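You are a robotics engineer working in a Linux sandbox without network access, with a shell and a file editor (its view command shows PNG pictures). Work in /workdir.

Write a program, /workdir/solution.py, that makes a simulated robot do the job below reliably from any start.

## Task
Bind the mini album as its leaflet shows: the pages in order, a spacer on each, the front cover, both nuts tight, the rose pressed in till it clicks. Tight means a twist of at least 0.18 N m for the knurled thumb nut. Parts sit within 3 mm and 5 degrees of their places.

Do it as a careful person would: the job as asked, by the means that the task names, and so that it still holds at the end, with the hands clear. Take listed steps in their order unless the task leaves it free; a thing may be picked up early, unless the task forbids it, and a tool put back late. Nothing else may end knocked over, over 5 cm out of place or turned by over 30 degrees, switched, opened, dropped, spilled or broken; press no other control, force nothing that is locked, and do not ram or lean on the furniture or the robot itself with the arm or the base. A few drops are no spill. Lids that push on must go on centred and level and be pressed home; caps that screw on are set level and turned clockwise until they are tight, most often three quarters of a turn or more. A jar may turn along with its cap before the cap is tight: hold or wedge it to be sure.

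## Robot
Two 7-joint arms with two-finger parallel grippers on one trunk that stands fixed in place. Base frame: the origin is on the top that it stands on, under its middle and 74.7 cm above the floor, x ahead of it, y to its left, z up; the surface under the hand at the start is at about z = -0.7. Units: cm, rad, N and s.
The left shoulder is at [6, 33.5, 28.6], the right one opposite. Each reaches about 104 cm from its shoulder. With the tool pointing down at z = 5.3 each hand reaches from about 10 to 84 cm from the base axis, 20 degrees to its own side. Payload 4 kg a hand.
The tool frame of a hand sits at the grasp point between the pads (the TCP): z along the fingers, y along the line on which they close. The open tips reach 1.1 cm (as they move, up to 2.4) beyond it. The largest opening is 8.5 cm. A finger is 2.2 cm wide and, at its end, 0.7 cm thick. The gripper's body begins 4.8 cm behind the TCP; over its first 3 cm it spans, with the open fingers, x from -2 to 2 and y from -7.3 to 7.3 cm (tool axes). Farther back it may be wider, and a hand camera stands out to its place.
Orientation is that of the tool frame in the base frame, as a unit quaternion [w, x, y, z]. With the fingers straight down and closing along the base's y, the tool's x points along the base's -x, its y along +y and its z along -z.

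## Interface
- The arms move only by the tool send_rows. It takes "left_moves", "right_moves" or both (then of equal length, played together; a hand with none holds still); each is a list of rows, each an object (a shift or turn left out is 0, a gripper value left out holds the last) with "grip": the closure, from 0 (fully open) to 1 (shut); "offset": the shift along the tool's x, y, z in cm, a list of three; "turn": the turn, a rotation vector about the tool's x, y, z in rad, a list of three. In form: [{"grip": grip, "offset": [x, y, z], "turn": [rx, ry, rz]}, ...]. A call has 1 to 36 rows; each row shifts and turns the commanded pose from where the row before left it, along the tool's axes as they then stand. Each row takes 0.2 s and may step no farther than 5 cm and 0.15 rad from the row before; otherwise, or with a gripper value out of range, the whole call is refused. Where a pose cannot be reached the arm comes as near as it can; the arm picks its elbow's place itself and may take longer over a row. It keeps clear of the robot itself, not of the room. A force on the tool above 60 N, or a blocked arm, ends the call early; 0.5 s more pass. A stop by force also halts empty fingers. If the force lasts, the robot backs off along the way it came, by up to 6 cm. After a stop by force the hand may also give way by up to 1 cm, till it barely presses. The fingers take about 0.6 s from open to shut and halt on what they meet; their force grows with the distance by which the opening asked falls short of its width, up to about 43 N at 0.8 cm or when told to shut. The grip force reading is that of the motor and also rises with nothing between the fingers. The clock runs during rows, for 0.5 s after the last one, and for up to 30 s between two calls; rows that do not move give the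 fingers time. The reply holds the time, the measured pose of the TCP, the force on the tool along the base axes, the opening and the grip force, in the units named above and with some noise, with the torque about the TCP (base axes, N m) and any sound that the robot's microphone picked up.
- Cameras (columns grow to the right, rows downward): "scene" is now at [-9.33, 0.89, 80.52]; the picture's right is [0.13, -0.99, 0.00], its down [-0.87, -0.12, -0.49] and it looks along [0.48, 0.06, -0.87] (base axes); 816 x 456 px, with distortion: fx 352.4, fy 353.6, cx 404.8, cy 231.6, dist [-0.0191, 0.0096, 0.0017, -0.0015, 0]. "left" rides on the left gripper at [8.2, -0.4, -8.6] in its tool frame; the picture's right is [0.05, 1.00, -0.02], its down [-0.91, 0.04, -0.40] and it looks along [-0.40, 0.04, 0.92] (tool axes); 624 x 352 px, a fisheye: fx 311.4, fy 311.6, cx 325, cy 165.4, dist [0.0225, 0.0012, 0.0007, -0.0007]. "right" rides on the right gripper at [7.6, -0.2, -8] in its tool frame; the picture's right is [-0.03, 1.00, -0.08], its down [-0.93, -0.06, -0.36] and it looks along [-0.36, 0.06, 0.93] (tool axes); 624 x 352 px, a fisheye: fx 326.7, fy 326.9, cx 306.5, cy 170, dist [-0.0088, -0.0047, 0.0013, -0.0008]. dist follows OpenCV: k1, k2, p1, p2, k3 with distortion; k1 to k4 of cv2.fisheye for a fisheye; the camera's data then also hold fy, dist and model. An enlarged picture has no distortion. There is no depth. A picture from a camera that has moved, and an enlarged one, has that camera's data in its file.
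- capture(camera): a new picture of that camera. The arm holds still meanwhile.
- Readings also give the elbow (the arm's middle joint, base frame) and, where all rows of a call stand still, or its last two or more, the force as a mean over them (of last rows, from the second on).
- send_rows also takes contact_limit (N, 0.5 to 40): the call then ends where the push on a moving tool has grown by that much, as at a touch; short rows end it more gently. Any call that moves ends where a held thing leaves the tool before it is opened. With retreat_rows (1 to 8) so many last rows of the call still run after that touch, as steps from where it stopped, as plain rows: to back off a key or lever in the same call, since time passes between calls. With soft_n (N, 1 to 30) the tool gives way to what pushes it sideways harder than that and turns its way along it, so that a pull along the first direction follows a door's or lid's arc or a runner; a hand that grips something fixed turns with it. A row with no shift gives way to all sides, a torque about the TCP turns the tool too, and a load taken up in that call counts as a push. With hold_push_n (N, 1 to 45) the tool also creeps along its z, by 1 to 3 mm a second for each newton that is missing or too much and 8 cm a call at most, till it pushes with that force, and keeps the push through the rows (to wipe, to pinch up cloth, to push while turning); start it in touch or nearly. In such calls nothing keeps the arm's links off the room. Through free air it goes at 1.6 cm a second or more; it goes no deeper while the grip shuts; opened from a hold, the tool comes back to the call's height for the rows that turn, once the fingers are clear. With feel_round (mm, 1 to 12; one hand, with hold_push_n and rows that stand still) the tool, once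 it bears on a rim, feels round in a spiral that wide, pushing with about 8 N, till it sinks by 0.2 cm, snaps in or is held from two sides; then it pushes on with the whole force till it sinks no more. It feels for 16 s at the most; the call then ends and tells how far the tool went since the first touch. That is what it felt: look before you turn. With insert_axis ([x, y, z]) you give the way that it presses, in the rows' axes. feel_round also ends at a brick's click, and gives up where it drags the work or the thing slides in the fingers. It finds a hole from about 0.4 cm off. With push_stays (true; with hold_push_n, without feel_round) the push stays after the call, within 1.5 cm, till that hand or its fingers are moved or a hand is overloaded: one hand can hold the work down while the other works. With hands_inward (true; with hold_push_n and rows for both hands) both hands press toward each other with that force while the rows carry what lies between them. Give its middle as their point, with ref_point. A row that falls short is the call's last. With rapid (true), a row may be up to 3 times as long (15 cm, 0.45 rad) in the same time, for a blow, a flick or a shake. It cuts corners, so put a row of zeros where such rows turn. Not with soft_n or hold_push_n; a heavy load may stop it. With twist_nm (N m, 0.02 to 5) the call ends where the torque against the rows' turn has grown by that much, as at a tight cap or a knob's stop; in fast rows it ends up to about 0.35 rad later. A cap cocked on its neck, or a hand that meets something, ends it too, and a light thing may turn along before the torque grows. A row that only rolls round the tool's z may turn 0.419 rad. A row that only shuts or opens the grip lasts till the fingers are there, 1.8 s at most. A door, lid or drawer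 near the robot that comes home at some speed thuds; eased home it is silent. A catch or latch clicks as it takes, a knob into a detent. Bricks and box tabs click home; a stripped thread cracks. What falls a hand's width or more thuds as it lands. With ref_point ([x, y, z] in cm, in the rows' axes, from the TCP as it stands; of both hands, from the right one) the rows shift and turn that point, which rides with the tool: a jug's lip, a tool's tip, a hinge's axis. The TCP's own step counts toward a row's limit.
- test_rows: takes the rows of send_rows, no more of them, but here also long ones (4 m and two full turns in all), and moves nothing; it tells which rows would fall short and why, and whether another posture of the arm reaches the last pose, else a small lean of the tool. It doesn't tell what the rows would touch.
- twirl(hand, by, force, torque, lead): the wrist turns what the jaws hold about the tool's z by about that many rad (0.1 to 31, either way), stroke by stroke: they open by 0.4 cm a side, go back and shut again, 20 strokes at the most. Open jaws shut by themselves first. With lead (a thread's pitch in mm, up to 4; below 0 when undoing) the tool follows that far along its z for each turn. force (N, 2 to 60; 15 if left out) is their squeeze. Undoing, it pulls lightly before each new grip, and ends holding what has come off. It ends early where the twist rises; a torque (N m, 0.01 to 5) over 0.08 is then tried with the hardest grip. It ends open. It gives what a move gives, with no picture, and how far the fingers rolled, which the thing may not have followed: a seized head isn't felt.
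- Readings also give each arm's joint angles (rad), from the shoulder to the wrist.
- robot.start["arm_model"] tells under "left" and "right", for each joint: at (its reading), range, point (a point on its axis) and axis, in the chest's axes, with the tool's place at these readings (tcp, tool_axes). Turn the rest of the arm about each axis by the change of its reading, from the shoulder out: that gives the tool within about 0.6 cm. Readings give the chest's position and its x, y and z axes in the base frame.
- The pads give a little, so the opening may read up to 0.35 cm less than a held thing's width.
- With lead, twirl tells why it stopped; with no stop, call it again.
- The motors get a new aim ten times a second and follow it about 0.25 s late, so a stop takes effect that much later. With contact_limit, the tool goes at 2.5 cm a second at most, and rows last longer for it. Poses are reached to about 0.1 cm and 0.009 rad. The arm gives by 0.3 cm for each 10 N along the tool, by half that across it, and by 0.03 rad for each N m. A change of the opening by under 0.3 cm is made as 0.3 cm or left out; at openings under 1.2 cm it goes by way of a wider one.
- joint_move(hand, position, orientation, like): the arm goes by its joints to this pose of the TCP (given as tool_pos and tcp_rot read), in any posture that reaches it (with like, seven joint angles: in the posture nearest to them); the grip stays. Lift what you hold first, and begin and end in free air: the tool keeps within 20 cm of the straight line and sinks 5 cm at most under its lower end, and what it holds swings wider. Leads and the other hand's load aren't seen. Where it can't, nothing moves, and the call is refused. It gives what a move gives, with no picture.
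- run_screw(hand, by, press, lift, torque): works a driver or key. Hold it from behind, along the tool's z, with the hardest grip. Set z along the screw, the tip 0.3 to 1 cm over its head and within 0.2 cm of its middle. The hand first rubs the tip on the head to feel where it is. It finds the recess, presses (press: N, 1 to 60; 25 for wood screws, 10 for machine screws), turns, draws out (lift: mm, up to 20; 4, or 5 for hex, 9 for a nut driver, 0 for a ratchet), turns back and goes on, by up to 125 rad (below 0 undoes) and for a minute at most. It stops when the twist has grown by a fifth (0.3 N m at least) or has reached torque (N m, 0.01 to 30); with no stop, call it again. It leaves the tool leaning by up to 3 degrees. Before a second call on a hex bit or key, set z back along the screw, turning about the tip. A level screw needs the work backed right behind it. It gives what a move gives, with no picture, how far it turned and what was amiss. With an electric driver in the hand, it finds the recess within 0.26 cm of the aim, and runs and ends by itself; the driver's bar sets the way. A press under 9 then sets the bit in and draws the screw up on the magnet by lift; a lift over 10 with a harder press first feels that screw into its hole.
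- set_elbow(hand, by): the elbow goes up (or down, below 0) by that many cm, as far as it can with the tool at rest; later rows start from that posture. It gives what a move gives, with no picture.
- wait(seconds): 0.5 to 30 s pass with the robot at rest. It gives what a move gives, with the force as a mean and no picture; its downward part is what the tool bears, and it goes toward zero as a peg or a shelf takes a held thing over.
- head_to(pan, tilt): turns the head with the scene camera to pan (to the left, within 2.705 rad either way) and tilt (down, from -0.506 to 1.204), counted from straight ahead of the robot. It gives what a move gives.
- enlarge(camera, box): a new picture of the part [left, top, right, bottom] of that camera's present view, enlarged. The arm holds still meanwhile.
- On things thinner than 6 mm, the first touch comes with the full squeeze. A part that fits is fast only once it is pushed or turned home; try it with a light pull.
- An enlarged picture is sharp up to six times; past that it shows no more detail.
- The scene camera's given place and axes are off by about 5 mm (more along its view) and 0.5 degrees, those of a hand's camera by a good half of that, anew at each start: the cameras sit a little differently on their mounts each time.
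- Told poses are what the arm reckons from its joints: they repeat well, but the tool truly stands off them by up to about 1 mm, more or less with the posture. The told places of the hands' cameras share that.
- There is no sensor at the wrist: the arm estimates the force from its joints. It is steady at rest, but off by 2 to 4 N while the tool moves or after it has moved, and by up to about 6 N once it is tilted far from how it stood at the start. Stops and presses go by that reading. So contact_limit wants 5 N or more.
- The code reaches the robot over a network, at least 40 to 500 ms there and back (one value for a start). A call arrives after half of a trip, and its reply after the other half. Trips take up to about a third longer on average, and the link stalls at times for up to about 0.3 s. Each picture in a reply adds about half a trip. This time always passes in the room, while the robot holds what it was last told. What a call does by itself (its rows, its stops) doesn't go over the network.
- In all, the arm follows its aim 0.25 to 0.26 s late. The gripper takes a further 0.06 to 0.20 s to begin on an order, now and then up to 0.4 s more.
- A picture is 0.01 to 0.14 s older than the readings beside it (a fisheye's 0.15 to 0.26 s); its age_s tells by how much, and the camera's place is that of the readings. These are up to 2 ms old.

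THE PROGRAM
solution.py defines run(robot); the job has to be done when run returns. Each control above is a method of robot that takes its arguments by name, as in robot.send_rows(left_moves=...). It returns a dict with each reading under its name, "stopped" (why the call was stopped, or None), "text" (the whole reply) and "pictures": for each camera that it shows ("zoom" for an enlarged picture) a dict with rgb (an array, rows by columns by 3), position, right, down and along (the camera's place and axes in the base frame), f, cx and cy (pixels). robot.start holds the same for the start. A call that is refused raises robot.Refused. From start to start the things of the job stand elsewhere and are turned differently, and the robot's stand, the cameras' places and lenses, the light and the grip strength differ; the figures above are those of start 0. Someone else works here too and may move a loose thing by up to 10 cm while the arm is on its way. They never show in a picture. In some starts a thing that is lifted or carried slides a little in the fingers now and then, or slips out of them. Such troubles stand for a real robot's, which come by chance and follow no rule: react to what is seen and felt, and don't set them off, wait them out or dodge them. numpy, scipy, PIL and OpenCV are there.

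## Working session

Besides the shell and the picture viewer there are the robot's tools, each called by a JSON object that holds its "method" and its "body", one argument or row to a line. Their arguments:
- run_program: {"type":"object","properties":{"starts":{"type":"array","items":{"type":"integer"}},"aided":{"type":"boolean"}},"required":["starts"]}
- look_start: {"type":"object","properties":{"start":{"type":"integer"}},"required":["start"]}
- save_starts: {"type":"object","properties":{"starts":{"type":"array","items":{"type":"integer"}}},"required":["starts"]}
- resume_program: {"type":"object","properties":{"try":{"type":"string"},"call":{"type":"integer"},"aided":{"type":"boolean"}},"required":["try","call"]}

Start 0 reads:
time_s: 0.0
left_tool_pos: [43.18, 15.86, 30.09]
left_tcp_rot: [0.0, 0.0, 1.0, 0.0]
left_ft_force: [0.0, 0.0, 0.0]
left_ft_torque: [0.0, 0.0, 0.0]
left_width: 8.52
left_grip_force: 0.1
left_joint angles: [-0.073, 0.328, -0.689, 1.564, 0.213, 1.325, 2.499]
left_elbow: [19.1, 34.6, 68.5]
right_tool_pos: [49.98, -21.36, 28.58]
right_tcp_rot: [0.001, -0.001, 1.0, 0.0]
right_ft_force: [0.0, 0.0, 0.0]
right_ft_torque: [0.0, 0.0, 0.0]
right_width: 8.52
right_grip_force: 0.1
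right_joint angles: [-0.377, 0.583, -1.08, 1.447, 0.513, 1.415, 2.431]
right_elbow: [26.81, -42.22, 64.01]
chest position: [0.01, 0.01, 28.58]
chest axes: [[1.0, 0.0004, 0.0], [-0.0004, 1.0, 0.0], [0.0, 0.0, 1.0]]
head pan, tilt: [0.133, 1.063]
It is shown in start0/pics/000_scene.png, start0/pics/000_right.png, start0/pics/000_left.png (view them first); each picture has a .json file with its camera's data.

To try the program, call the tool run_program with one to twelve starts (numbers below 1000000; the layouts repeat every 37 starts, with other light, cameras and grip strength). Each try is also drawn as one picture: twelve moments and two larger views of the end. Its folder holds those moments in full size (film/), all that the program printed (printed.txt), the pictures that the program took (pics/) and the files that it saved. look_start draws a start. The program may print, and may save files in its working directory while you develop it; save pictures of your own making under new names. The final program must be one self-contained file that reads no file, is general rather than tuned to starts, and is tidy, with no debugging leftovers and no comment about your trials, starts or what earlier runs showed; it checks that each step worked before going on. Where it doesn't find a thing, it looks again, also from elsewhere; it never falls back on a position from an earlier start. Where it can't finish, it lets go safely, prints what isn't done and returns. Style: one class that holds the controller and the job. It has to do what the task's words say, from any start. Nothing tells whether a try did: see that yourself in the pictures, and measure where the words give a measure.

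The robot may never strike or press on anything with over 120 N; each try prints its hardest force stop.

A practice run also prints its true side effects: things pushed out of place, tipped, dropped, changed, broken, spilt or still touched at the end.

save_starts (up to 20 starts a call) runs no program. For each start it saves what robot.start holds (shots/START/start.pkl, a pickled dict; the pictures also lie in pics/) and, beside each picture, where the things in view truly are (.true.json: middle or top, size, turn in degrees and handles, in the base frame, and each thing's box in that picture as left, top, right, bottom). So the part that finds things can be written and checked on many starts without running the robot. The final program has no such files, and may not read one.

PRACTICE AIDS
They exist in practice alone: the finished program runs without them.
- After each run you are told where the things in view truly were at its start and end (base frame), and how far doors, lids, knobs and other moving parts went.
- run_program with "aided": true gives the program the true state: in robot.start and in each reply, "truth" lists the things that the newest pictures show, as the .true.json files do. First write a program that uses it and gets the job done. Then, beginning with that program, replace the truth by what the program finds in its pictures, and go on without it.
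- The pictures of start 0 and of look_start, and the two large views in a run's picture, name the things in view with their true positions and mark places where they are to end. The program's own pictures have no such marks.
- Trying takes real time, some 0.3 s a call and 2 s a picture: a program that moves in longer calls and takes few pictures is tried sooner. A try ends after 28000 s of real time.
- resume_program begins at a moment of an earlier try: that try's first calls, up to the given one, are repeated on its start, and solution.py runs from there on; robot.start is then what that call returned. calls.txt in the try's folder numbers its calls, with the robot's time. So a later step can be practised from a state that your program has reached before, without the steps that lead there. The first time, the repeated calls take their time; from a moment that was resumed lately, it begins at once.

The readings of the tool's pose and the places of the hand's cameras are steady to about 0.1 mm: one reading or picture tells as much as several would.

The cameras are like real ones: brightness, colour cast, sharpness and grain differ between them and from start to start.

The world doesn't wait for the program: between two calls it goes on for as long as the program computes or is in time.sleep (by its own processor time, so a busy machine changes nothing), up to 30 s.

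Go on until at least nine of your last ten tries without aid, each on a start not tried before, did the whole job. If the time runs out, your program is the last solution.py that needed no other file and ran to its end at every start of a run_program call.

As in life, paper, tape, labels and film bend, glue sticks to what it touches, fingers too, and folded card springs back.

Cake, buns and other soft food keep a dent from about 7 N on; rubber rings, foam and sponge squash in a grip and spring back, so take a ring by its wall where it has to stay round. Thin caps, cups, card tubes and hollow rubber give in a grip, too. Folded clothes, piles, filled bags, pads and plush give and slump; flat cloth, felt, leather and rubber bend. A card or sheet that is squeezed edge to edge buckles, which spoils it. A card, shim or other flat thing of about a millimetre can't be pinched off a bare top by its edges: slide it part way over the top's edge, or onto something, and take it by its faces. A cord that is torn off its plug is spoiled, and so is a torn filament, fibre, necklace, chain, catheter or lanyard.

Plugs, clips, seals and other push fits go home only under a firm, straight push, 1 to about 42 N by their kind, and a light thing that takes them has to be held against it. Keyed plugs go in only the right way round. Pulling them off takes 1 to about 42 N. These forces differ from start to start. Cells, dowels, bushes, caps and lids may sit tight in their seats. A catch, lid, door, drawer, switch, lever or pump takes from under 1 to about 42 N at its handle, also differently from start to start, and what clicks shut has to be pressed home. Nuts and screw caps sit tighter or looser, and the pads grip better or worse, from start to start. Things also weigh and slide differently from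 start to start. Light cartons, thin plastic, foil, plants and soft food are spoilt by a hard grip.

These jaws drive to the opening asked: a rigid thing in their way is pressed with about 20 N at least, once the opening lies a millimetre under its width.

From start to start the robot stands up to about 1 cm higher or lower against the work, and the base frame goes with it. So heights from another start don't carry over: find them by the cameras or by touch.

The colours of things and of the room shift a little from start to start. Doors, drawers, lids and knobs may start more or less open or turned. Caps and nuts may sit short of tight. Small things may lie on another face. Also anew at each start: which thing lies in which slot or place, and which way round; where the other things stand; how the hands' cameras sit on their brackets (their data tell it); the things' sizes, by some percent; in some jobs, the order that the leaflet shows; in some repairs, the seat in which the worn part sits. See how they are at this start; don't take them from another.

```bash
cd /workdir; ls -laR . | head -50; cat start0/pics/*.json; nproc; free -g; python3 -c "import cv2, numpy, scipy; print(cv2.__version__, numpy.__version__, scipy.__version__)"
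```

```text
.:
total 16
drwxr-xr-x  4 agent agent 4096 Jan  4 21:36 .
drwxr-xr-x 22 root  root  4096 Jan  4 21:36 ..
drwxr-xr-x  2 agent agent 4096 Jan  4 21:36 pics
drwxr-xr-x  3 agent agent 4096 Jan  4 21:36 start0

./pics:
total 8
drwxr-xr-x 2 agent agent 4096 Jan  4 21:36 .
drwxr-xr-x 4 agent agent 4096 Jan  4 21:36 ..

./start0:
total 12
drwxr-xr-x 3 agent agent 4096 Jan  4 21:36 .
drwxr-xr-x 4 agent agent 4096 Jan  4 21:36 ..
drwxr-xr-x 2 agent agent 4096 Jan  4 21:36 pics

./start0/pics:
total 1332
drwxr-xr-x 2 agent agent   4096 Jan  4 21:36 .
drwxr-xr-x 3 agent agent   4096 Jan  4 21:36 ..
-rw-r--r-- 1 agent agent    271 Jan  1  1970 000_left.json
-rw-r--r-- 1 agent agent 355679 Jan  1  1970 000_left.png
-rw-r--r-- 1 agent agent    273 Jan  1  1970 000_right.json
-rw-r--r-- 1 agent agent 388943 Jan  1  1970 000_right.png
-rw-r--r-- 1 agent agent    271 Jan  1  1970 000_scene.json
-rw-r--r-- 1 agent agent 597511 Jan  1  1970 000_scene.png
{"position": [34.98, 15.42, 38.67], "right": [-0.0494, 0.9986, 0.0191], "down": [0.9147, 0.0376, 0.4023], "along": [0.4011, 0.0374, -0.9153], "f": 311.4, "cx": 325.0, "cy": 165.4, "fy": 311.6, "dist": [0.0225, 0.0012, 0.0007, -0.0007], "model": "fisheye", "age_s": 0.214}{"position": [42.4, -21.73, 36.59], "right": [0.0298, 0.9964, 0.0794], "down": [0.9312, -0.0566, 0.3601], "along": [0.3633, 0.0633, -0.9295], "f": 326.7, "cx": 306.5, "cy": 170.0, "fy": 326.9, "dist": [-0.0088, -0.0047, 0.0013, -0.0008], "model": "fisheye", "age_s": 0.185}{"position": [-9.33, 0.89, 80.52], "right": [0.1334, -0.9911, 0.0], "down": [-0.8661, -0.1166, -0.486], "along": [0.4817, 0.0648, -0.874], "f": 352.4, "cx": 404.8, "cy": 231.6, "fy": 353.6, "dist": [-0.0191, 0.0096, 0.0017, -0.0015, 0], "model": "radial", "age_s": 0.044}2
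               total        used        free      shared  buff/cache   available
Mem:               3           0           3           0           0           3
Swap:              0           0           0
4.12.0 2.3.5 1.16.1
```

View /workdir/start0/pics/000_scene.png

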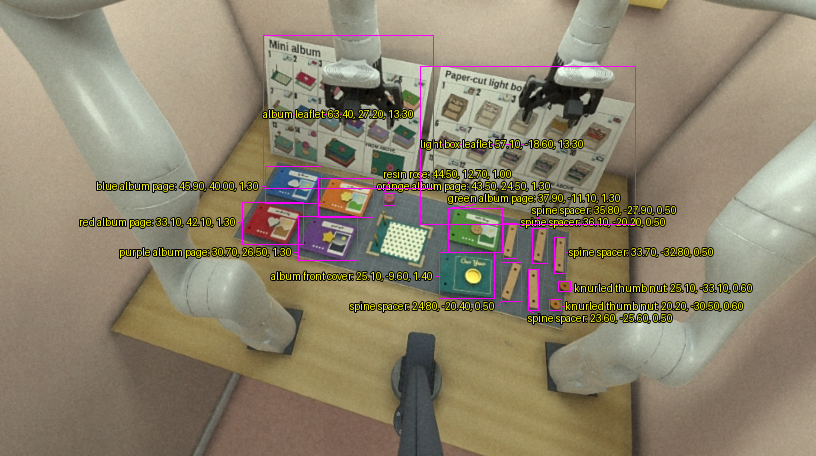

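View /workdir/start0/pics/000_right.png

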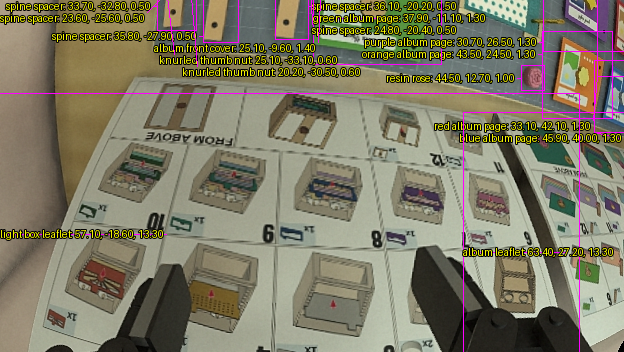

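View /workdir/start0/pics/000_left.png

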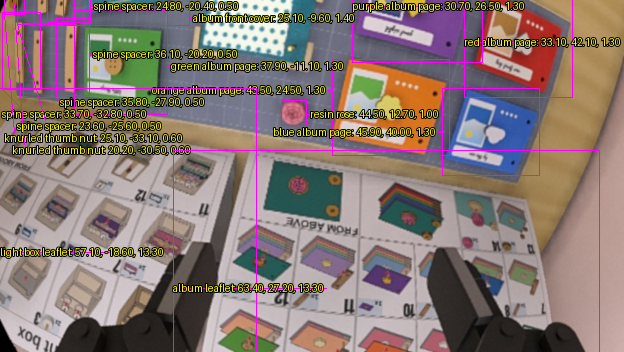

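{"method": "save_starts", "body": {
  "starts": [0,1,2,3,4,5,6,7,8,9,10,11,12,13,14,15,16,17,18,19]
}}

```text
shots/0: start.pkl, pics/000_scene.true.json, pics/000_right.true.json, pics/000_left.true.json
shots/1: start.pkl, pics/000_scene.true.json, pics/000_right.true.json, pics/000_left.true.json
shots/2: start.pkl, pics/000_scene.true.json, pics/000_right.true.json, pics/000_left.true.json
shots/3: start.pkl, pics/000_scene.true.json, pics/000_right.true.json, pics/000_left.true.json
shots/4: start.pkl, pics/000_scene.true.json, pics/000_right.true.json, pics/000_left.true.json
shots/5: start.pkl, pics/000_scene.true.json, pics/000_right.true.json, pics/000_left.true.json
shots/6: start.pkl, pics/000_scene.true.json, pics/000_right.true.json, pics/000_left.true.json
shots/7: start.pkl, pics/000_scene.true.json, pics/000_right.true.json, pics/000_left.true.json
shots/8: start.pkl, pics/000_scene.true.json, pics/000_right.true.json, pics/000_left.true.json
shots/9: start.pkl, pics/000_scene.true.json, pics/000_right.true.json, pics/000_left.true.json
shots/10: start.pkl, pics/000_scene.true.json, pics/000_right.true.json, pics/000_left.true.json
shots/11: start.pkl, pics/000_scene.true.json, pics/000_right.true.json, pics/000_left.true.json
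shots/12: start.pkl, pics/000_scene.true.json, pics/000_right.true.json, pics/000_left.true.json
shots/13: start.pkl, pics/000_scene.true.json, pics/000_right.true.json, pics/000_left.true.json
shots/14: start.pkl, pics/000_scene.true.json, pics/000_right.true.json, pics/000_left.true.json
shots/15: start.pkl, pics/000_scene.true.json, pics/000_right.true.json, pics/000_left.true.json
shots/16: start.pkl, pics/000_scene.true.json, pics/000_right.true.json, pics/000_left.true.json
shots/17: start.pkl, pics/000_scene.true.json, pics/000_right.true.json, pics/000_left.true.json
shots/18: start.pkl, pics/000_scene.true.json, pics/000_right.true.json, pics/000_left.true.json
shots/19: start.pkl, pics/000_scene.true.json, pics/000_right.true.json, pics/000_left.true.json
```

```bash
cd /workdir; ls -R shots | head -40; cat shots/0/pics/*scene.true.json 2>/dev/null || find . -name '*.true.json' | head
```

```text
shots:
0
1
10
11
12
13
14
15
16
17
18
19
2
3
4
5
6
7
8
9

shots/0:
pics
start.pkl

shots/0/pics:
000_left.json
000_left.png
000_left.true.json
000_right.json
000_right.png
000_right.true.json
000_scene.json
000_scene.png
000_scene.true.json

shots/1:
pics
start.pkl
{"time_s": 0.0, "things": [{"name": "red album page", "centre": [33.1, 42.1, 1.3], "size": [12.6, 9.8, 1.0], "yaw": -99.0, "tilt": 0, "foot_top_z": [0.8, 1.8], "box": [242, 202, 303, 244]}, {"name": "spine spacer", "centre": [36.1, -20.2, 0.5], "size": [2.0, 9.8, 0.8], "yaw": 79.0, "tilt": 0, "foot_top_z": [0.1, 0.9], "box": [503, 223, 517, 258]}, {"name": "orange album page", "centre": [43.5, 24.5, 1.3], "size": [12.6, 9.8, 1.0], "yaw": -99.0, "tilt": 0, "foot_top_z": [0.8, 1.8], "box": [318, 178, 373, 217]}, {"name": "spine spacer", "centre": [35.8, -27.9, 0.5], "size": [2.0, 9.8, 0.8], "yaw": 79.0, "tilt":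 0, "foot_top_z": [0.1, 0.9], "box": [532, 228, 547, 263]}, {"name": "green album page", "centre": [37.9, -11.1, 1.3], "size": [12.6, 9.8, 1.0], "yaw": -99.0, "tilt": 0, "foot_top_z": [0.8, 1.8], "box": [448, 208, 502, 252]}, {"name": "spine spacer", "centre": [33.7, -32.8, 0.5], "size": [2.0, 9.8, 0.8], "yaw": 82.0, "tilt": 0, "foot_top_z": [0.1, 0.9], "box": [554, 237, 565, 273]}, {"name": "blue album page", "centre": [45.9, 40.0, 1.3], "size": [12.6, 9.8, 1.0], "yaw": -99.0, "tilt": 0, "foot_top_z": [0.8, 1.8], "box": [265, 166, 321, 203]}, {"name": "spine spacer", "centre": [24.8, -20.4, 0.5], "size": [2.0, 9.8, 0.8], "yaw": -108.0, "tilt": 0, "foot_top_z": [0.1, 0.9], "box": [501, 262, 521, 301]}, {"name": "purple album page", "centre": [30.7, 26.5, 1.3], "size": [12.6, 9.8, 1.0], "yaw": -99.0, "tilt": 0, "foot_top_z": [0.8, 1.8], "box": [298, 216, 357, 260]}, {"name": "spine spacer", "centre": [23.6, -25.6, 0.5], "size": [2.0, 9.8, 0.8], "yaw": 88.0, "tilt": 0, "foot_top_z": [0.1, 0.9], "box": [528, 269, 538, 310]}, {"name": "album front cover", "centre": [25.1, -9.6, 1.4], "size": [13.1, 10.4, 1.2], "yaw": -90.0, "tilt": 0, "foot_top_z": [0.8, 2.0], "box": [439, 252, 494, 298]}, {"name": "knurled thumb nut", "centre": [25.1, -33.1, 0.6], "size": [2.4, 2.3, 1.1], "yaw": -128.0, "tilt": 0, "foot_top_z": [0.1, 1.2], "box": [558, 281, 570, 291]}, {"name": "knurled thumb nut", "centre": [20.2, -30.5, 0.6], "size": [2.4, 2.3, 1.1], "yaw": 24.0, "tilt": 0, "foot_top_z": [0.1, 1.2], "box": [549, 299, 561, 310]}, {"name": "resin rose", "centre": [44.5, 12.7, 1.0], "size": [3.0, 3.0, 1.8], "yaw": -99.0, "tilt": 0, "foot_top_z": [0.1, 1.9], "box": [383, 193, 395, 205]}, {"name": "light box leaflet", "centre": [57.1, -18.6, 13.3], "size": [44.3, 20.3, 28.0], "yaw": -99.0, "tilt":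 0, "foot_top_z": [-0.7, 27.3], "box": [420, 66, 635, 224]}, {"name": "album leaflet", "centre": [63.4, 27.2, 13.3], "size": [44.3, 20.3, 28.0], "yaw": -99.0, "tilt": 0, "foot_top_z": [-0.7, 27.3], "box": [263, 35, 433, 188]}]}
```

{"method": "save_starts", "body": {
  "starts": [20,21,22,23,24,25,26,27,28,29,30,31,32,33,34,35,36]
}}

```text
shots/20: start.pkl, pics/000_scene.true.json, pics/000_right.true.json, pics/000_left.true.json
shots/21: start.pkl, pics/000_scene.true.json, pics/000_right.true.json, pics/000_left.true.json
shots/22: start.pkl, pics/000_scene.true.json, pics/000_right.true.json, pics/000_left.true.json
shots/23: start.pkl, pics/000_scene.true.json, pics/000_right.true.json, pics/000_left.true.json
shots/24: start.pkl, pics/000_scene.true.json, pics/000_right.true.json, pics/000_left.true.json
shots/25: start.pkl, pics/000_scene.true.json, pics/000_right.true.json, pics/000_left.true.json
shots/26: start.pkl, pics/000_scene.true.json, pics/000_right.true.json, pics/000_left.true.json
shots/27: start.pkl, pics/000_scene.true.json, pics/000_right.true.json, pics/000_left.true.json
shots/28: start.pkl, pics/000_scene.true.json, pics/000_right.true.json, pics/000_left.true.json
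shots/29: start.pkl, pics/000_scene.true.json, pics/000_right.true.json, pics/000_left.true.json
shots/30: start.pkl, pics/000_scene.true.json, pics/000_right.true.json, pics/000_left.true.json
shots/31: start.pkl, pics/000_scene.true.json, pics/000_right.true.json, pics/000_left.true.json
shots/32: start.pkl, pics/000_scene.true.json, pics/000_right.true.json, pics/000_left.true.json
shots/33: start.pkl, pics/000_scene.true.json, pics/000_right.true.json, pics/000_left.true.json
shots/34: start.pkl, pics/000_scene.true.json, pics/000_right.true.json, pics/000_left.true.json
shots/35: start.pkl, pics/000_scene.true.json, pics/000_right.true.json, pics/000_left.true.json
shots/36: start.pkl, pics/000_scene.true.json, pics/000_right.true.json, pics/000_left.true.json
```

```bash
cd /workdir; mkdir -p dev; cat > dev/m.py <<'E'
import pickle, json, numpy as np, cv2
ims=[]
for s in range(12):
    d=pickle.load(open(f'shots/{s}/start.pkl','rb'))
    ims.append(d['pictures']['scene']['rgb'][20:380,150:700])
    if s==0:
        for k,v in d.items():
            if k!='pictures': print(k,':',v)
        print({k:(v if k!='rgb' else v.shape) for k,v in d['pictures']['scene'].items()})
M=np.vstack([np.hstack(ims[i:i+3]) for i in range(0,12,3)])
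cv2.imwrite('dev/m.png',M[:,:,::-1])
E
python3 dev/m.py
```

```text
stopped : None
text : time_s: 0.0
left_tool_pos: [43.18, 15.86, 30.09]
left_tcp_rot: [0.0, 0.0, 1.0, 0.0]
left_ft_force: [0.0, 0.0, 0.0]
left_ft_torque: [0.0, 0.0, 0.0]
left_width: 8.52
left_grip_force: 0.1
left_joint angles: [-0.073, 0.328, -0.689, 1.564, 0.213, 1.325, 2.499]
left_elbow: [19.1, 34.6, 68.5]
right_tool_pos: [49.98, -21.36, 28.58]
right_tcp_rot: [0.001, -0.001, 1.0, 0.0]
right_ft_force: [0.0, 0.0, 0.0]
right_ft_torque: [0.0, 0.0, 0.0]
right_width: 8.52
right_grip_force: 0.1
right_joint angles: [-0.377, 0.583, -1.08, 1.447, 0.513, 1.415, 2.431]
right_elbow: [26.81, -42.22, 64.01]
chest position: [0.01, 0.01, 28.58]
chest axes: [[1.0, 0.0004, 0.0], [-0.0004, 1.0, 0.0], [0.0, 0.0, 1.0]]
head pan, tilt: [0.133, 1.063]
time_s : 0.0
left_tool_pos : [43.18, 15.86, 30.09]
left_tcp_rot : [0.0, 0.0, 1.0, 0.0]
left_ft_force : [0.0, 0.0, 0.0]
left_ft_torque : [0.0, 0.0, 0.0]
left_width : 8.52
left_grip_force : 0.1
left_joint angles : [-0.073, 0.328, -0.689, 1.564, 0.213, 1.325, 2.499]
left_elbow : [19.1, 34.6, 68.5]
right_tool_pos : [49.98, -21.36, 28.58]
right_tcp_rot : [0.001, -0.001, 1.0, 0.0]
right_ft_force : [0.0, 0.0, 0.0]
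right_ft_torque : [0.0, 0.0, 0.0]
right_width : 8.52
right_grip_force : 0.1
right_joint angles : [-0.377, 0.583, -1.08, 1.447, 0.513, 1.415, 2.431]
right_elbow : [26.81, -42.22, 64.01]
chest position : [0.01, 0.01, 28.58]
chest axes : [[1.0, 0.0004, 0.0], [-0.0004, 1.0, 0.0], [0.0, 0.0, 1.0]]
head pan, tilt : [0.133, 1.063]
arm_model : {'left': {'at': [-0.07278, 0.32847, -0.68871, 1.56434, 0.21293, 1.32523, 2.49984], 'range': [[-3.05433, 3.05433], [-2.19911, 2.19911], [-3.05433, 3.05433], [0.03491, 2.53073], [-3.05433, 3.05433], [-2.04204, 2.04204], [-3.05433, 3.05433]], 'point': [[6.0, 33.0, -12.83], [5.96, 33.54, 0.0], [12.68, 34.67, 19.92], [19.1, 34.64, 39.96], [34.95, 22.02, 35.03], [43.17, 15.85, 32.46], [43.17, 15.84, 15.71]], 'axis': [[0.0, 0.0, -1.0], [-0.0727, 0.9974, 0.0], [0.3217, 0.0235, 0.9466], [0.5439, 0.8137, -0.205], [0.7771, -0.5806, -0.2429], [0.5985, 0.8011, -0.0001], [0.0001, -0.0002, -1.0]], 'slides': [False, False, False, False, False, False, False], 'tcp': [43.17, 15.84, 1.51], 'tool_axes': [[-1.0, -0.0002, -0.0001], [-0.0002, 1.0, -0.0002], [0.0001, -0.0002, -1.0]]}, 'right': {'at': [-0.37734, 0.58259, -1.08123, 1.44601, 0.51365, 1.41616, 2.43055], 'range': [[-3.05433, 3.05433], [-2.19911, 2.19911], [-3.05433, 3.05433], [0.03491, 2.53073], [-3.05433, 3.05433], [-2.04204, 2.04204], [-3.05433, 3.05433]], 'point': [[6.0, -33.0, -12.83], [5.8, -33.5, 0.0], [16.33, -38.36, 17.57], [26.76, -42.17, 35.45], [42.04, -28.27, 32.57], [49.95, -21.42, 30.95], [49.96, -21.39, 14.21]], 'axis': [[0.0, 0.0, 1.0], [0.3684, 0.9297, 0.0], [-0.5115, 0.2027, -0.835], [-0.5119, 0.7087, 0.4856], [-0.7485, -0.6453, 0.1528], [-0.653, 0.7574, 0.0], [-0.0009, -0.0007, 1.0]], 'slides': [False, False, False, False, False, False, False], 'tcp': [49.97, -21.38, 0.0], 'tool_axes':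 [[-1.0, -0.0005, -0.0009], [-0.0005, 1.0, 0.0007], [0.0009, 0.0007, -1.0]]}}
{'position': array([-9.33,  0.89, 80.52]), 'right': array([ 0.1334, -0.9911,  0.    ]), 'down': array([-0.8661, -0.1166, -0.486 ]), 'along': array([ 0.4817,  0.0648, -0.874 ]), 'f': 352.4, 'cx': 404.8, 'cy': 231.6, 'fy': 353.6, 'dist': array([-0.0191,  0.0096,  0.0017, -0.0015,  0.    ]), 'model': 'radial', 'age_s': 0.044, 'rgb': (456, 816, 3)}
```

View /workdir/dev/m.png

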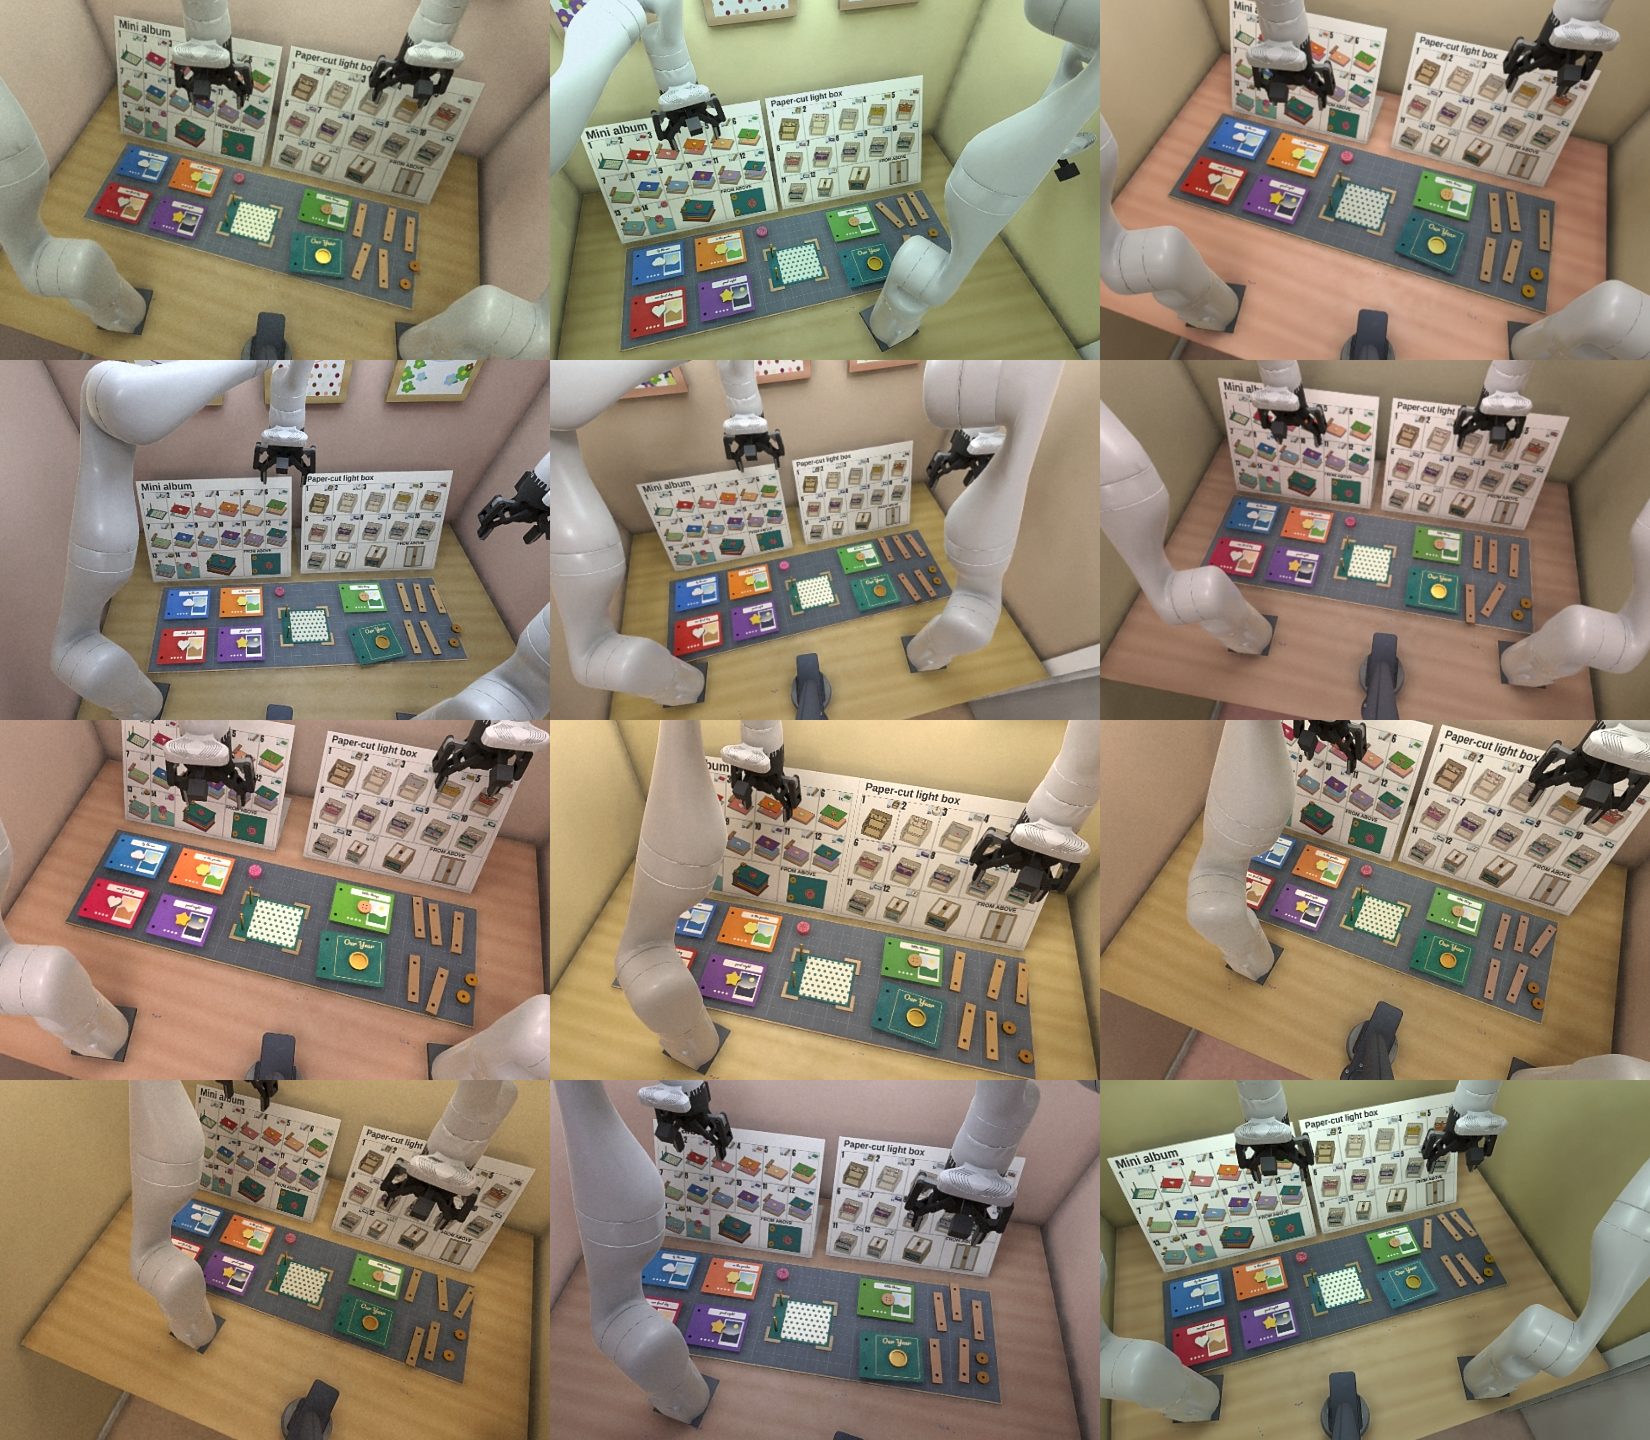

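```bash
cd /workdir; cat > dev/t.py <<'E'
import pickle, json, numpy as np, cv2
for s in range(37):
    d=pickle.load(open(f'shots/{s}/start.pkl','rb'))
    T={}
    for c in ('scene','left','right'):
        for t in json.load(open(f'shots/{s}/pics/000_{c}.true.json'))['things']:
            T[(t['name'],tuple(t['centre']))]=t
    T=list(T.values())
    o=[t for t in T if t['name'].startswith('orange')][0]
    a=np.radians(o['yaw']+90); R=np.array([[np.cos(a),np.sin(a)],[-np.sin(a),np.cos(a)]])
    out=f"{s}: org {o['centre']} yaw {o['yaw']+90} sz {o['size']} n={len(T)} "
    for t in T:
        n=t['name'].split()[0]
        if n in('spine','orange','light','knurled'): continue
        p=R@(np.array(t['centre'][:2])-o['centre'][:2])
        out+=f"|{n[:3]} {p[0]:.1f},{p[1]:.1f},{t['yaw']-o['yaw']:.0f}"
    print(out)
E
python3 dev/t.py
```

```text
0: org [43.5, 24.5, 1.3] yaw -9.0 sz [12.6, 9.8, 1.0] n=16 |red -13.0,15.8,0|gre 0.0,-36.0,0|blu -0.1,15.7,0|pur -13.0,-0.0,0|alb -12.8,-36.6,9|res 2.8,-11.5,0|alb 19.2,5.8,0
1: org [42.0, -3.2, 1.2] yaw -12.0 sz [12.9, 10.1, 1.0] n=16 |red -13.4,16.2,0|gre 0.0,-37.1,0|blu -0.1,16.1,0|pur -13.4,0.0,0|alb -13.3,-37.1,0|res 2.8,-11.9,0|alb 19.3,4.4,1|alb -6.7,-18.6,0
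2: org [46.9, 23.8, 1.6] yaw -11.0 sz [13.5, 10.6, 1.1] n=16 |red -14.1,16.8,0|gre 0.3,-38.8,0|blu -0.1,17.0,0|pur -13.9,-0.1,0|alb -13.0,-38.5,-6|res 3.1,-12.3,0|alb -8.9,-19.4,0
3: org [36.9, 14.0, 1.1] yaw 9.0 sz [12.6, 9.8, 1.0] n=16 |red -13.0,15.7,0|gre 0.1,-36.2,0|blu -0.0,15.8,0|pur -13.0,-0.1,0|alb -14.1,-36.7,10|res 2.8,-11.6,0|alb 18.9,6.1,0
4: org [35.4, 16.5, 1.3] yaw 7.0 sz [13.2, 10.3, 1.0] n=16 |red -13.7,16.5,0|gre -0.0,-37.8,0|blu -0.1,16.5,0|pur -13.6,-0.0,0|alb -13.5,-38.6,0|res 2.8,-12.1,0|alb 19.7,3.6,0
5: org [39.2, 25.9, 2.0] yaw -4.0 sz [13.4, 10.4, 1.0] n=16 |red -13.8,16.7,0|gre 0.1,-38.5,0|blu -0.1,16.7,0|pur -13.8,-0.1,0|alb -13.8,-38.5,0|res 3.0,-12.3,0|alb 19.1,4.4,1
6: org [44.8, 21.2, 1.1] yaw -9.0 sz [13.0, 10.1, 1.0] n=16 |red -13.5,16.1,0|gre 0.3,-37.2,0|blu -0.1,16.2,0|pur -13.4,-0.1,0|alb -12.4,-37.0,6|res 3.0,-11.9,0|alb 19.6,5.2,1
7: org [34.9, 36.5, 1.7] yaw 12.0 sz [13.4, 10.5, 1.0] n=16 |red -13.9,16.7,0|gre 0.3,-38.5,0|blu -0.1,16.8,0|pur -13.8,-0.1,0|alb -12.8,-38.9,-7|res 3.1,-12.3,0|alb 19.6,3.4,0
8: org [35.9, 30.5, 1.4] yaw 4.0 sz [12.7, 9.9, 1.0] n=16 |red -13.1,15.8,0|gre 0.3,-36.4,0|blu -0.1,15.8,0|pur -13.0,-0.1,0|alb -12.8,-36.5,0|res 2.9,-11.6,0|alb 19.0,6.0,1
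9: org [35.5, 36.7, 1.9] yaw 9.0 sz [12.8, 10.0, 1.0] n=16 |red -13.1,15.9,0|gre -0.0,-36.7,0|blu 0.1,16.0,0|pur -13.2,-0.0,0|alb -13.2,-36.7,0|res 2.8,-11.8,0|alb 20.1,4.0,0
10: org [34.7, 35.6, 1.9] yaw 9.0 sz [12.6, 9.8, 1.0] n=16 |red -13.1,15.6,0|gre 0.3,-36.2,0|blu -0.1,15.8,0|pur -13.0,-0.2,0|alb -13.3,-38.1,5|res 2.8,-11.6,0|alb 19.0,2.3,-1
11: org [36.6, 20.6, 1.6] yaw 13.0 sz [13.3, 10.4, 1.0] n=16 |red -13.7,16.7,0|gre -0.2,-38.2,0|blu 0.0,16.6,0|pur -13.7,0.1,0|alb -13.2,-37.4,5|res 2.8,-12.2,0|alb 19.6,3.3,0
12: org [34.9, 34.5, 1.9] yaw 6.0 sz [12.7, 9.9, 1.0] n=16 |red -13.0,15.8,0|gre -0.1,-36.4,0|blu 0.0,15.8,0|pur -13.1,-0.0,0|alb -14.4,-36.2,-2|res 2.8,-11.7,0|alb 19.4,4.6,-1
13: org [37.6, 29.3, 1.0] yaw 1.0 sz [12.7, 9.9, 1.0] n=16 |red -12.9,15.9,0|gre -0.3,-36.4,0|blu 0.1,15.8,0|pur -13.1,0.1,0|alb -13.3,-36.3,0|res 2.7,-11.6,0|alb 19.4,8.7,-3
14: org [40.8, 13.9, 1.3] yaw 11.0 sz [13.2, 10.3, 1.0] n=16 |red -13.5,16.4,0|gre 0.2,-37.7,0|blu 0.0,16.4,0|pur -13.6,-0.0,0|alb -13.4,-37.8,0|res 2.9,-12.1,0|alb 19.8,5.8,-1|alb -6.7,-18.9,0
15: org [36.9, 32.7, 1.6] yaw 1.0 sz [12.8, 10.0, 1.0] n=16 |red -13.1,16.1,0|gre -0.2,-36.8,0|blu 0.2,16.1,0|pur -13.2,0.1,0|alb -11.9,-35.8,-2|res 2.8,-11.9,0|alb 19.8,6.0,1
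16: org [38.1, 28.6, 1.1] yaw 2.0 sz [13.2, 10.3, 1.0] n=16 |red -13.5,16.5,0|gre -0.1,-37.9,0|blu 0.1,16.5,0|pur -13.6,-0.0,0|alb -13.7,-37.9,0|res 2.9,-12.2,0|alb 19.7,3.4,0
17: org [44.0, 28.0, 1.4] yaw -5.0 sz [13.0, 10.2, 1.0] n=16 |red -13.3,16.4,0|gre -0.1,-37.4,0|blu 0.1,16.4,0|pur -13.4,0.1,0|alb -13.5,-34.8,-5|res 2.8,-11.9,0|alb -8.7,-18.6,0
18: org [35.9, 32.7, 1.3] yaw 2.0 sz [12.8, 10.0, 1.0] n=16 |red -13.1,16.0,0|gre -0.3,-36.7,0|blu 0.1,15.9,0|pur -13.2,0.1,0|alb -13.4,-36.6,0|res 2.7,-11.8,0|alb 20.1,4.0,0
19: org [44.2, 22.8, 1.6] yaw -10.0 sz [12.6, 9.8, 1.0] n=16 |red -13.0,15.7,0|gre 0.2,-36.2,0|blu -0.0,15.7,0|pur -13.0,-0.1,0|alb -12.9,-36.3,0|res 2.9,-11.6,0|alb 18.6,6.3,3
20: org [47.0, 18.3, 2.0] yaw -11.0 sz [13.2, 10.3, 1.0] n=16 |red -13.6,16.5,0|gre 0.1,-38.0,0|blu 0.0,16.6,0|pur -13.6,0.0,0|alb -13.4,-36.6,4|res 3.0,-12.2,0|alb -8.6,-19.0,0|alb -6.7,-18.9,0
21: org [33.3, 33.5, 1.5] yaw 9.0 sz [12.7, 9.9, 1.0] n=16 |red -13.0,16.0,0|gre -0.3,-36.5,0|blu 0.1,15.9,0|pur -13.2,0.1,0|alb -12.9,-37.0,-1|res 2.7,-11.8,0|alb 20.3,6.3,0
22: org [42.5, 27.7, 1.3] yaw -3.0 sz [13.2, 10.3, 1.0] n=16 |red -13.5,16.5,0|gre -0.2,-37.8,0|blu 0.0,16.4,0|pur -13.5,0.1,0|alb -12.7,-37.8,-5|res 2.8,-12.2,0|alb -8.8,-18.9,0
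23: org [41.0, 17.2, 1.1] yaw 6.0 sz [12.8, 10.0, 1.0] n=16 |red -13.1,16.1,0|gre -0.2,-36.7,0|blu 0.1,16.0,0|pur -13.2,0.1,0|alb -13.1,-35.6,3|res 2.8,-11.8,0|alb 19.2,3.3,1
24: org [39.9, 27.8, 1.0] yaw 3.0 sz [12.9, 10.0, 1.0] n=16 |red -13.2,16.2,0|gre -0.2,-36.9,0|blu 0.0,16.1,0|pur -13.3,0.1,0|alb -13.2,-35.8,-2|res 2.8,-11.9,0|alb 20.1,6.9,-1
25: org [38.0, 18.0, 1.4] yaw 10.0 sz [12.7, 9.9, 1.0] n=16 |red -13.3,15.8,0|gre 0.2,-36.4,0|blu -0.1,16.0,0|pur -13.1,-0.0,0|alb -12.5,-36.0,-1|res 2.8,-11.6,0|alb -6.5,-18.3,0
26: org [44.5, 30.0, 1.7] yaw -2.0 sz [13.1, 10.2, 1.0] n=16 |red -13.5,16.3,0|gre -0.1,-37.5,0|blu 0.0,16.3,0|pur -13.5,0.0,0|alb -13.6,-38.3,1|res 2.8,-12.0,0|alb 19.1,8.5,0
27: org [37.6, 12.3, 1.4] yaw 5.0 sz [12.8, 10.0, 1.0] n=16 |red -13.3,15.9,0|gre 0.1,-36.6,0|blu -0.1,16.0,0|pur -13.3,-0.0,0|alb -12.0,-36.0,0|res 2.8,-11.8,0|alb -8.4,-18.4,0|alb -6.5,-18.4,0
28: org [32.9, 33.4, 1.2] yaw 8.0 sz [13.2, 10.3, 1.0] n=16 |red -13.6,16.6,0|gre 0.1,-37.9,0|blu 0.0,16.6,0|pur -13.5,-0.0,0|alb -13.5,-37.9,0|res 3.0,-12.1,0|alb 19.3,3.7,0
29: org [37.6, 14.4, 1.2] yaw 5.0 sz [13.0, 10.2, 1.0] n=16 |red -13.5,16.2,0|gre 0.1,-37.4,0|blu -0.2,16.3,0|pur -13.5,-0.0,0|alb -14.9,-38.8,256|res 2.9,-11.9,0|alb 19.4,8.0,0
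30: org [47.1, 19.5, 1.7] yaw -10.0 sz [13.2, 10.3, 1.0] n=16 |red -13.7,16.5,0|gre 0.1,-37.9,0|blu -0.1,16.5,0|pur -13.6,-0.1,0|alb -13.5,-37.9,-3|res 2.9,-12.1,0|alb 19.8,3.7,0
31: org [46.7, 18.7, 1.5] yaw -10.0 sz [13.3, 10.4, 1.0] n=16 |red -13.7,16.8,0|gre -0.3,-38.2,0|blu -0.0,16.8,0|pur -13.8,0.1,0|alb -12.7,-38.2,-3|res 2.9,-12.2,0|alb 19.6,3.4,0
32: org [45.6, 21.4, 1.4] yaw -7.0 sz [13.3, 10.4, 1.0] n=16 |red -13.6,16.8,0|gre -0.2,-38.2,0|blu 0.1,16.6,0|pur -13.7,0.1,0|alb -14.0,-38.2,0|res 2.8,-12.2,0|alb -8.9,-19.0,0
33: org [42.5, 28.4, 1.2] yaw 1.0 sz [13.5, 10.5, 1.1] n=16 |red -13.8,16.9,0|gre -0.2,-38.6,0|blu 0.1,16.9,0|pur -13.9,0.1,0|alb -12.8,-38.8,-2|res 2.9,-12.4,0|alb -9.0,-19.2,0
34: org [42.2, 23.4, 1.6] yaw -8.0 sz [13.0, 10.2, 1.0] n=16 |red -13.4,16.3,0|gre 0.0,-37.4,0|blu 0.0,16.4,0|pur -13.4,0.0,0|alb -12.4,-36.0,-3|res 2.9,-11.9,0|alb 19.1,4.6,-2
35: org [40.5, 14.1, 1.2] yaw 9.0 sz [13.4, 10.4, 1.0] n=16 |red -13.6,16.8,0|gre -0.1,-38.4,0|blu 0.1,16.8,0|pur -13.8,0.1,0|alb -12.2,-38.5,1|res 2.9,-12.3,0|alb 19.8,3.3,0
36: org [39.9, 28.4, 2.0] yaw -3.0 sz [13.0, 10.2, 1.0] n=16 |red -13.4,16.3,0|gre -0.0,-37.4,0|blu 0.0,16.3,0|pur -13.4,-0.0,0|alb -12.7,-37.0,8|res 2.8,-12.0,0|alb 18.7,4.5,2
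```

```bash
cd /workdir; cat > dev/t2.py <<'E'
import pickle, json, numpy as np, cv2, collections
S=collections.defaultdict(list)
for s in range(37):
    d=pickle.load(open(f'shots/{s}/start.pkl','rb'))
    T={}
    for c in ('scene','left','right'):
        for t in json.load(open(f'shots/{s}/pics/000_{c}.true.json'))['things']:
            T[(t['name'],tuple(t['centre']))]=t
    T=list(T.values())
    for t in T: S[t['name']].append(t['size']+t['foot_top_z']+[t['tilt']]+t['centre'][:2])
    p=d['pictures']
    if s<14: print(s,d['left_tool_pos'],d['right_tool_pos'],d['left_tcp_rot'],p['scene']['position'],p['scene']['f'],p['left']['f'],np.round(p['left']['position']-d['left_tool_pos'],1),np.round(p['right']['position']-d['right_tool_pos'],1))
np.set_printoptions(linewidth=200,suppress=True)
for k,v in S.items():
    v=np.array(v); print(k,len(v),v.min(0),v.max(0))
E
python3 dev/t2.py
```

```text
0 [43.18, 15.86, 30.09] [49.98, -21.36, 28.58] [0.0, 0.0, 1.0, 0.0] [-9.33  0.89 80.52] 352.4 311.4 [-8.2 -0.4  8.6] [-7.6 -0.4  8. ]
1 [53.91, -6.86, 28.6] [16.69, -66.32, 24.43] [0.0, 0.0, 1.0, 0.0] [-9.17 -3.31 81.47] 346.0 306.5 [-8.  -0.4  8.6] [-8.1  0.1  8.5]
2 [41.74, 19.33, 25.94] [48.14, -25.23, 29.04] [0.0, 0.0, 1.0, 0.0] [-9.34  0.85 80.51] 370.7 334.4 [-8.1 -0.3  8. ] [-7.9  0.2  8.1]
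3 [54.19, 4.2, 32.63] [39.78, -42.9, 34.2] [0.001, 0.001, 1.0, 0.0] [-8.4   0.86 81.54] 313.5 301.8 [-8.3 -0.1  8.3] [-7.8  0.2  8.6]
4 [53.75, 7.57, 30.7] [41.21, -41.58, 30.59] [-0.001, 0.0, 1.0, 0.001] [-9.09 -0.87 80.75] 275.3 350.8 [-8.  -0.2  8.4] [-7.7 -0.5  8.4]
5 [47.99, 25.46, 24.93] [51.17, -18.21, 24.88] [0.0, 0.0, 1.0, 0.001] [-9.57  0.68 80.27] 318.9 347.0 [-8.   0.6  8.5] [-8.4 -0.1  8.5]
6 [43.2, 15.68, 25.41] [51.01, -28.8, 26.2] [0.0, 0.0, 1.0, 0.0] [-9.39  0.84 80.46] 415.9 324.3 [-7.7 -0.6  8.2] [-8.  -0.6  8.2]
7 [49.69, 38.24, 24.85] [44.96, -9.61, 29.59] [0.001, 0.002, 1.0, 0.001] [-9.58  3.17 80.97] 399.7 335.1 [-8.4  0.4  8.5] [-7.9  0.4  8.3]
8 [44.23, 31.53, 26.78] [44.46, -11.66, 33.56] [0.0, 0.002, 1.0, 0.0] [-10.64   2.6   79.84] 351.2 327.0 [-7.8 -0.4  8. ] [-7.8  0.4  8.5]
9 [50.24, 44.27, 31.0] [37.6, 0.75, 30.92] [0.0, 0.0, 1.0, 0.0] [-10.3    3.3   80.39] 340.1 356.5 [-8.2  0.5  8.1] [-7.6  0.3  8.1]
10 [46.22, 43.83, 27.78] [37.18, -5.31, 31.99] [0.001, 0.001, 1.0, -0.001] [-9.19  2.34 81.02] 402.0 317.0 [-7.8  0.3  8.1] [-7.9  0.4  8.4]
11 [44.85, 10.23, 29.02] [47.08, -27.22, 27.06] [0.0, 0.0, 1.0, 0.0] [-9.38 -0.58 80.44] 336.8 323.6 [-8.5  0.5  8.7] [-7.8 -0.   8.3]
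12 [48.37, 34.69, 29.42] [37.4, -3.44, 30.19] [0.0, 0.0, 1.0, 0.0] [-10.72   2.96  79.92] 330.9 340.1 [-8.3 -0.2  8.1] [-8.  -0.6  8.6]
13 [46.98, 27.27, 24.25] [44.31, -12.27, 30.69] [0.0, 0.0, 1.0, 0.0] [-10.57   1.79  79.67] 346.3 336.0 [-7.5 -0.3  8.3] [-7.4 -0.3  8. ]
red album page 37 [12.6  9.8  1.   0.5  1.5  0.  17.1 15.4] [13.5 10.6  1.1  1.5  2.5  0.  36.8 50.4]
spine spacer 185 [  2.    9.8   0.8  -0.2   0.6   0.   15.7 -59.9] [ 2.2 10.6  0.9  0.7  1.6  0.  54.1 -8.8]
orange album page 37 [12.6  9.8  1.   0.5  1.5  0.  32.9 -3.2] [13.5 10.6  1.1  1.5  2.5  0.  47.1 36.7]
green album page 37 [ 12.6   9.8   1.    0.5   1.5   0.   34.3 -39.5] [13.5 10.6  1.1  1.5  2.5  0.  48.2  0.4]
blue album page 37 [12.6  9.8  1.   0.5  1.5  0.  30.6 12.6] [13.5 10.6  1.1  1.5  2.5  0.  50.2 52.9]
purple album page 37 [12.6  9.8  1.   0.5  1.5  0.  19.5 -0.4] [13.5 10.6  1.1  1.5  2.5  0.  33.7 34.6]
album front cover 37 [ 13.1  10.4   1.2   0.5   1.7   0.   21.3 -36.7] [14.1 11.1  1.2  1.5  2.7  0.  34.9 -1.6]
knurled thumb nut 74 [  2.4   2.3   1.1  -0.2   0.9   0.   13.5 -57.9] [  2.6   2.5   1.2   0.7   1.9   0.   40.6 -22. ]
resin rose 37 [  3.    3.    1.8  -0.2   1.6   0.   37.6 -15.4] [ 3.2  3.2  1.9  0.7  2.6  0.  47.9 25.5]
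light box leaflet 33 [ 38.9  17.8  24.6  -1.   23.8   0.   56.  -25.7] [44.9 20.6 28.4  0.  28.   0.  66.3 -0.1]
album leaflet 29 [38.9 17.8 24.6 -1.  23.8  0.  51.5 -2.9] [44.9 20.6 28.4  0.  28.   0.  67.2 43.9]
album work board 5 [ 85.9  27.1   1.5  -0.8   0.8   0.   31.6 -20. ] [89.6 28.2  1.6 -0.1  1.5  0.  37.8  1. ]
album back cover 7 [13.4 10.5  6.8 -0.1  6.9  0.  30.8 -6.8] [14.1 11.1  7.2  0.7  7.7  0.  34.9 10.2]
```

```bash
cd /workdir; cat > dev/base.py <<'E'
import numpy as np, cv2, pickle
from scipy.spatial.transform import Rotation as Rot
DOWN=np.array([[-1.,0,0],[0,1,0],[0,0,-1]])
def Rz(a): return Rot.from_rotvec([0,0,a]).as_matrix()
def Ry(a): return Rot.from_rotvec([0,a,0]).as_matrix()
def Rx(a): return Rot.from_rotvec([a,0,0]).as_matrix()
class B:
    def __init__(s,robot):
        s.r=robot; s.last=robot.start; s.cmd={h:s.pose(h) for h in('left','right')}; s.n=0; s.store={}
    def pose(s,h):
        q=s.last[h+'_tcp_rot']; return np.array(s.last[h+'_tool_pos'],float),Rot.from_quat([q[1],q[2],q[3],q[0]]).as_matrix()
    def rows(s,h,p,R,step=4.,ang=0.14,start=None):
        p0,R0=start or s.pose(h)
        rv=Rot.from_matrix(R0.T@R).as_rotvec()
        n=int(max(1,np.ceil(np.linalg.norm(p-p0)/step),np.ceil(np.linalg.norm(rv)/ang)))
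        out=[];Rc=R0
        for i in range(n):
            out.append({'offset':(Rc.T@((p-p0)/n)).tolist(),'turn':(rv/n).tolist()}); Rc=Rc@Rot.from_rotvec(rv/n).as_matrix()
        return out
    def go(s,h,p,R=None,step=4.,grip=None,**k):
        p=np.array(p,float)
        if R is None: R=s.pose(h)[1]
        rows=s.rows(h,p,R,step)
        if grip is not None: rows[0]['grip']=grip
        for i in range(0,len(rows),36):
            s.last=s.r.send_rows(**{h+'_moves':rows[i:i+36]},**k)
            if s.last['stopped']: print('STOP',s.last['stopped']); break
        return s.last
    def grip(s,h,g):
        s.last=s.r.send_rows(**{h+'_moves':[{'grip':g}]}); return s.last
    def keep(s,name,rep):
        s.store[name]={k:v for k,v in rep.items()}
        pickle.dump(s.store,open('store.pkl','wb'))
E
cat dev/base.py > solution.py; cat >> solution.py <<'E'
def run(robot):
    b=B(robot)
    print([m for m in dir(robot) if not m.startswith('_')])
    print(robot.start.get('truth'))
    r=b.go('left',[30,55,30]); print(r['text'], r['pictures'].keys())
    b.go('right',[30,-50,30])
    b.keep('scene',robot.capture(camera='scene'))
    r=robot.enlarge(camera='scene',box=[255,30,445,195]); b.keep('leaf',r); print(r['text'],{k:(v if k!='rgb' else v.shape) for k,v in r['pictures']['zoom'].items()})
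    b.keep('z1',robot.enlarge(camera='scene',box=[240,160,400,270]))
    b.keep('z2',robot.enlarge(camera='scene',box=[355,185,510,305]))
    b.keep('z3',robot.enlarge(camera='scene',box=[440,200,600,320]))
    R=Rz(np.radians(-9))@DOWN
    for n,p in [('album',[34,7,14]),('purple',[30.7,26.5,8]),('red',[33.1,42.1,8]),('blue',[45.9,40,8]),('orange',[43.5,24.5,8]),('rose',[44.5,12.7,10])]:
        b.go('left',[p[0],p[1],16],R); b.go('left',p,R)
        b.keep(n,robot.capture(camera='left'))
    b.go('left',[30,30,22],R);b.go('left',[30,55,30])
    for n,p in [('green',[37.9,-11.1,8]),('cover',[25.1,-9.6,8]),('spacer',[24.8,-20.4,8]),('nut',[25.1,-33.1,5])]:
        b.go('right',[p[0],p[1],16],R); b.go('right',p,R)
        b.keep(n,robot.capture(camera='right'))
    print(b.last['text'])
E
```

```text
(no output)
```

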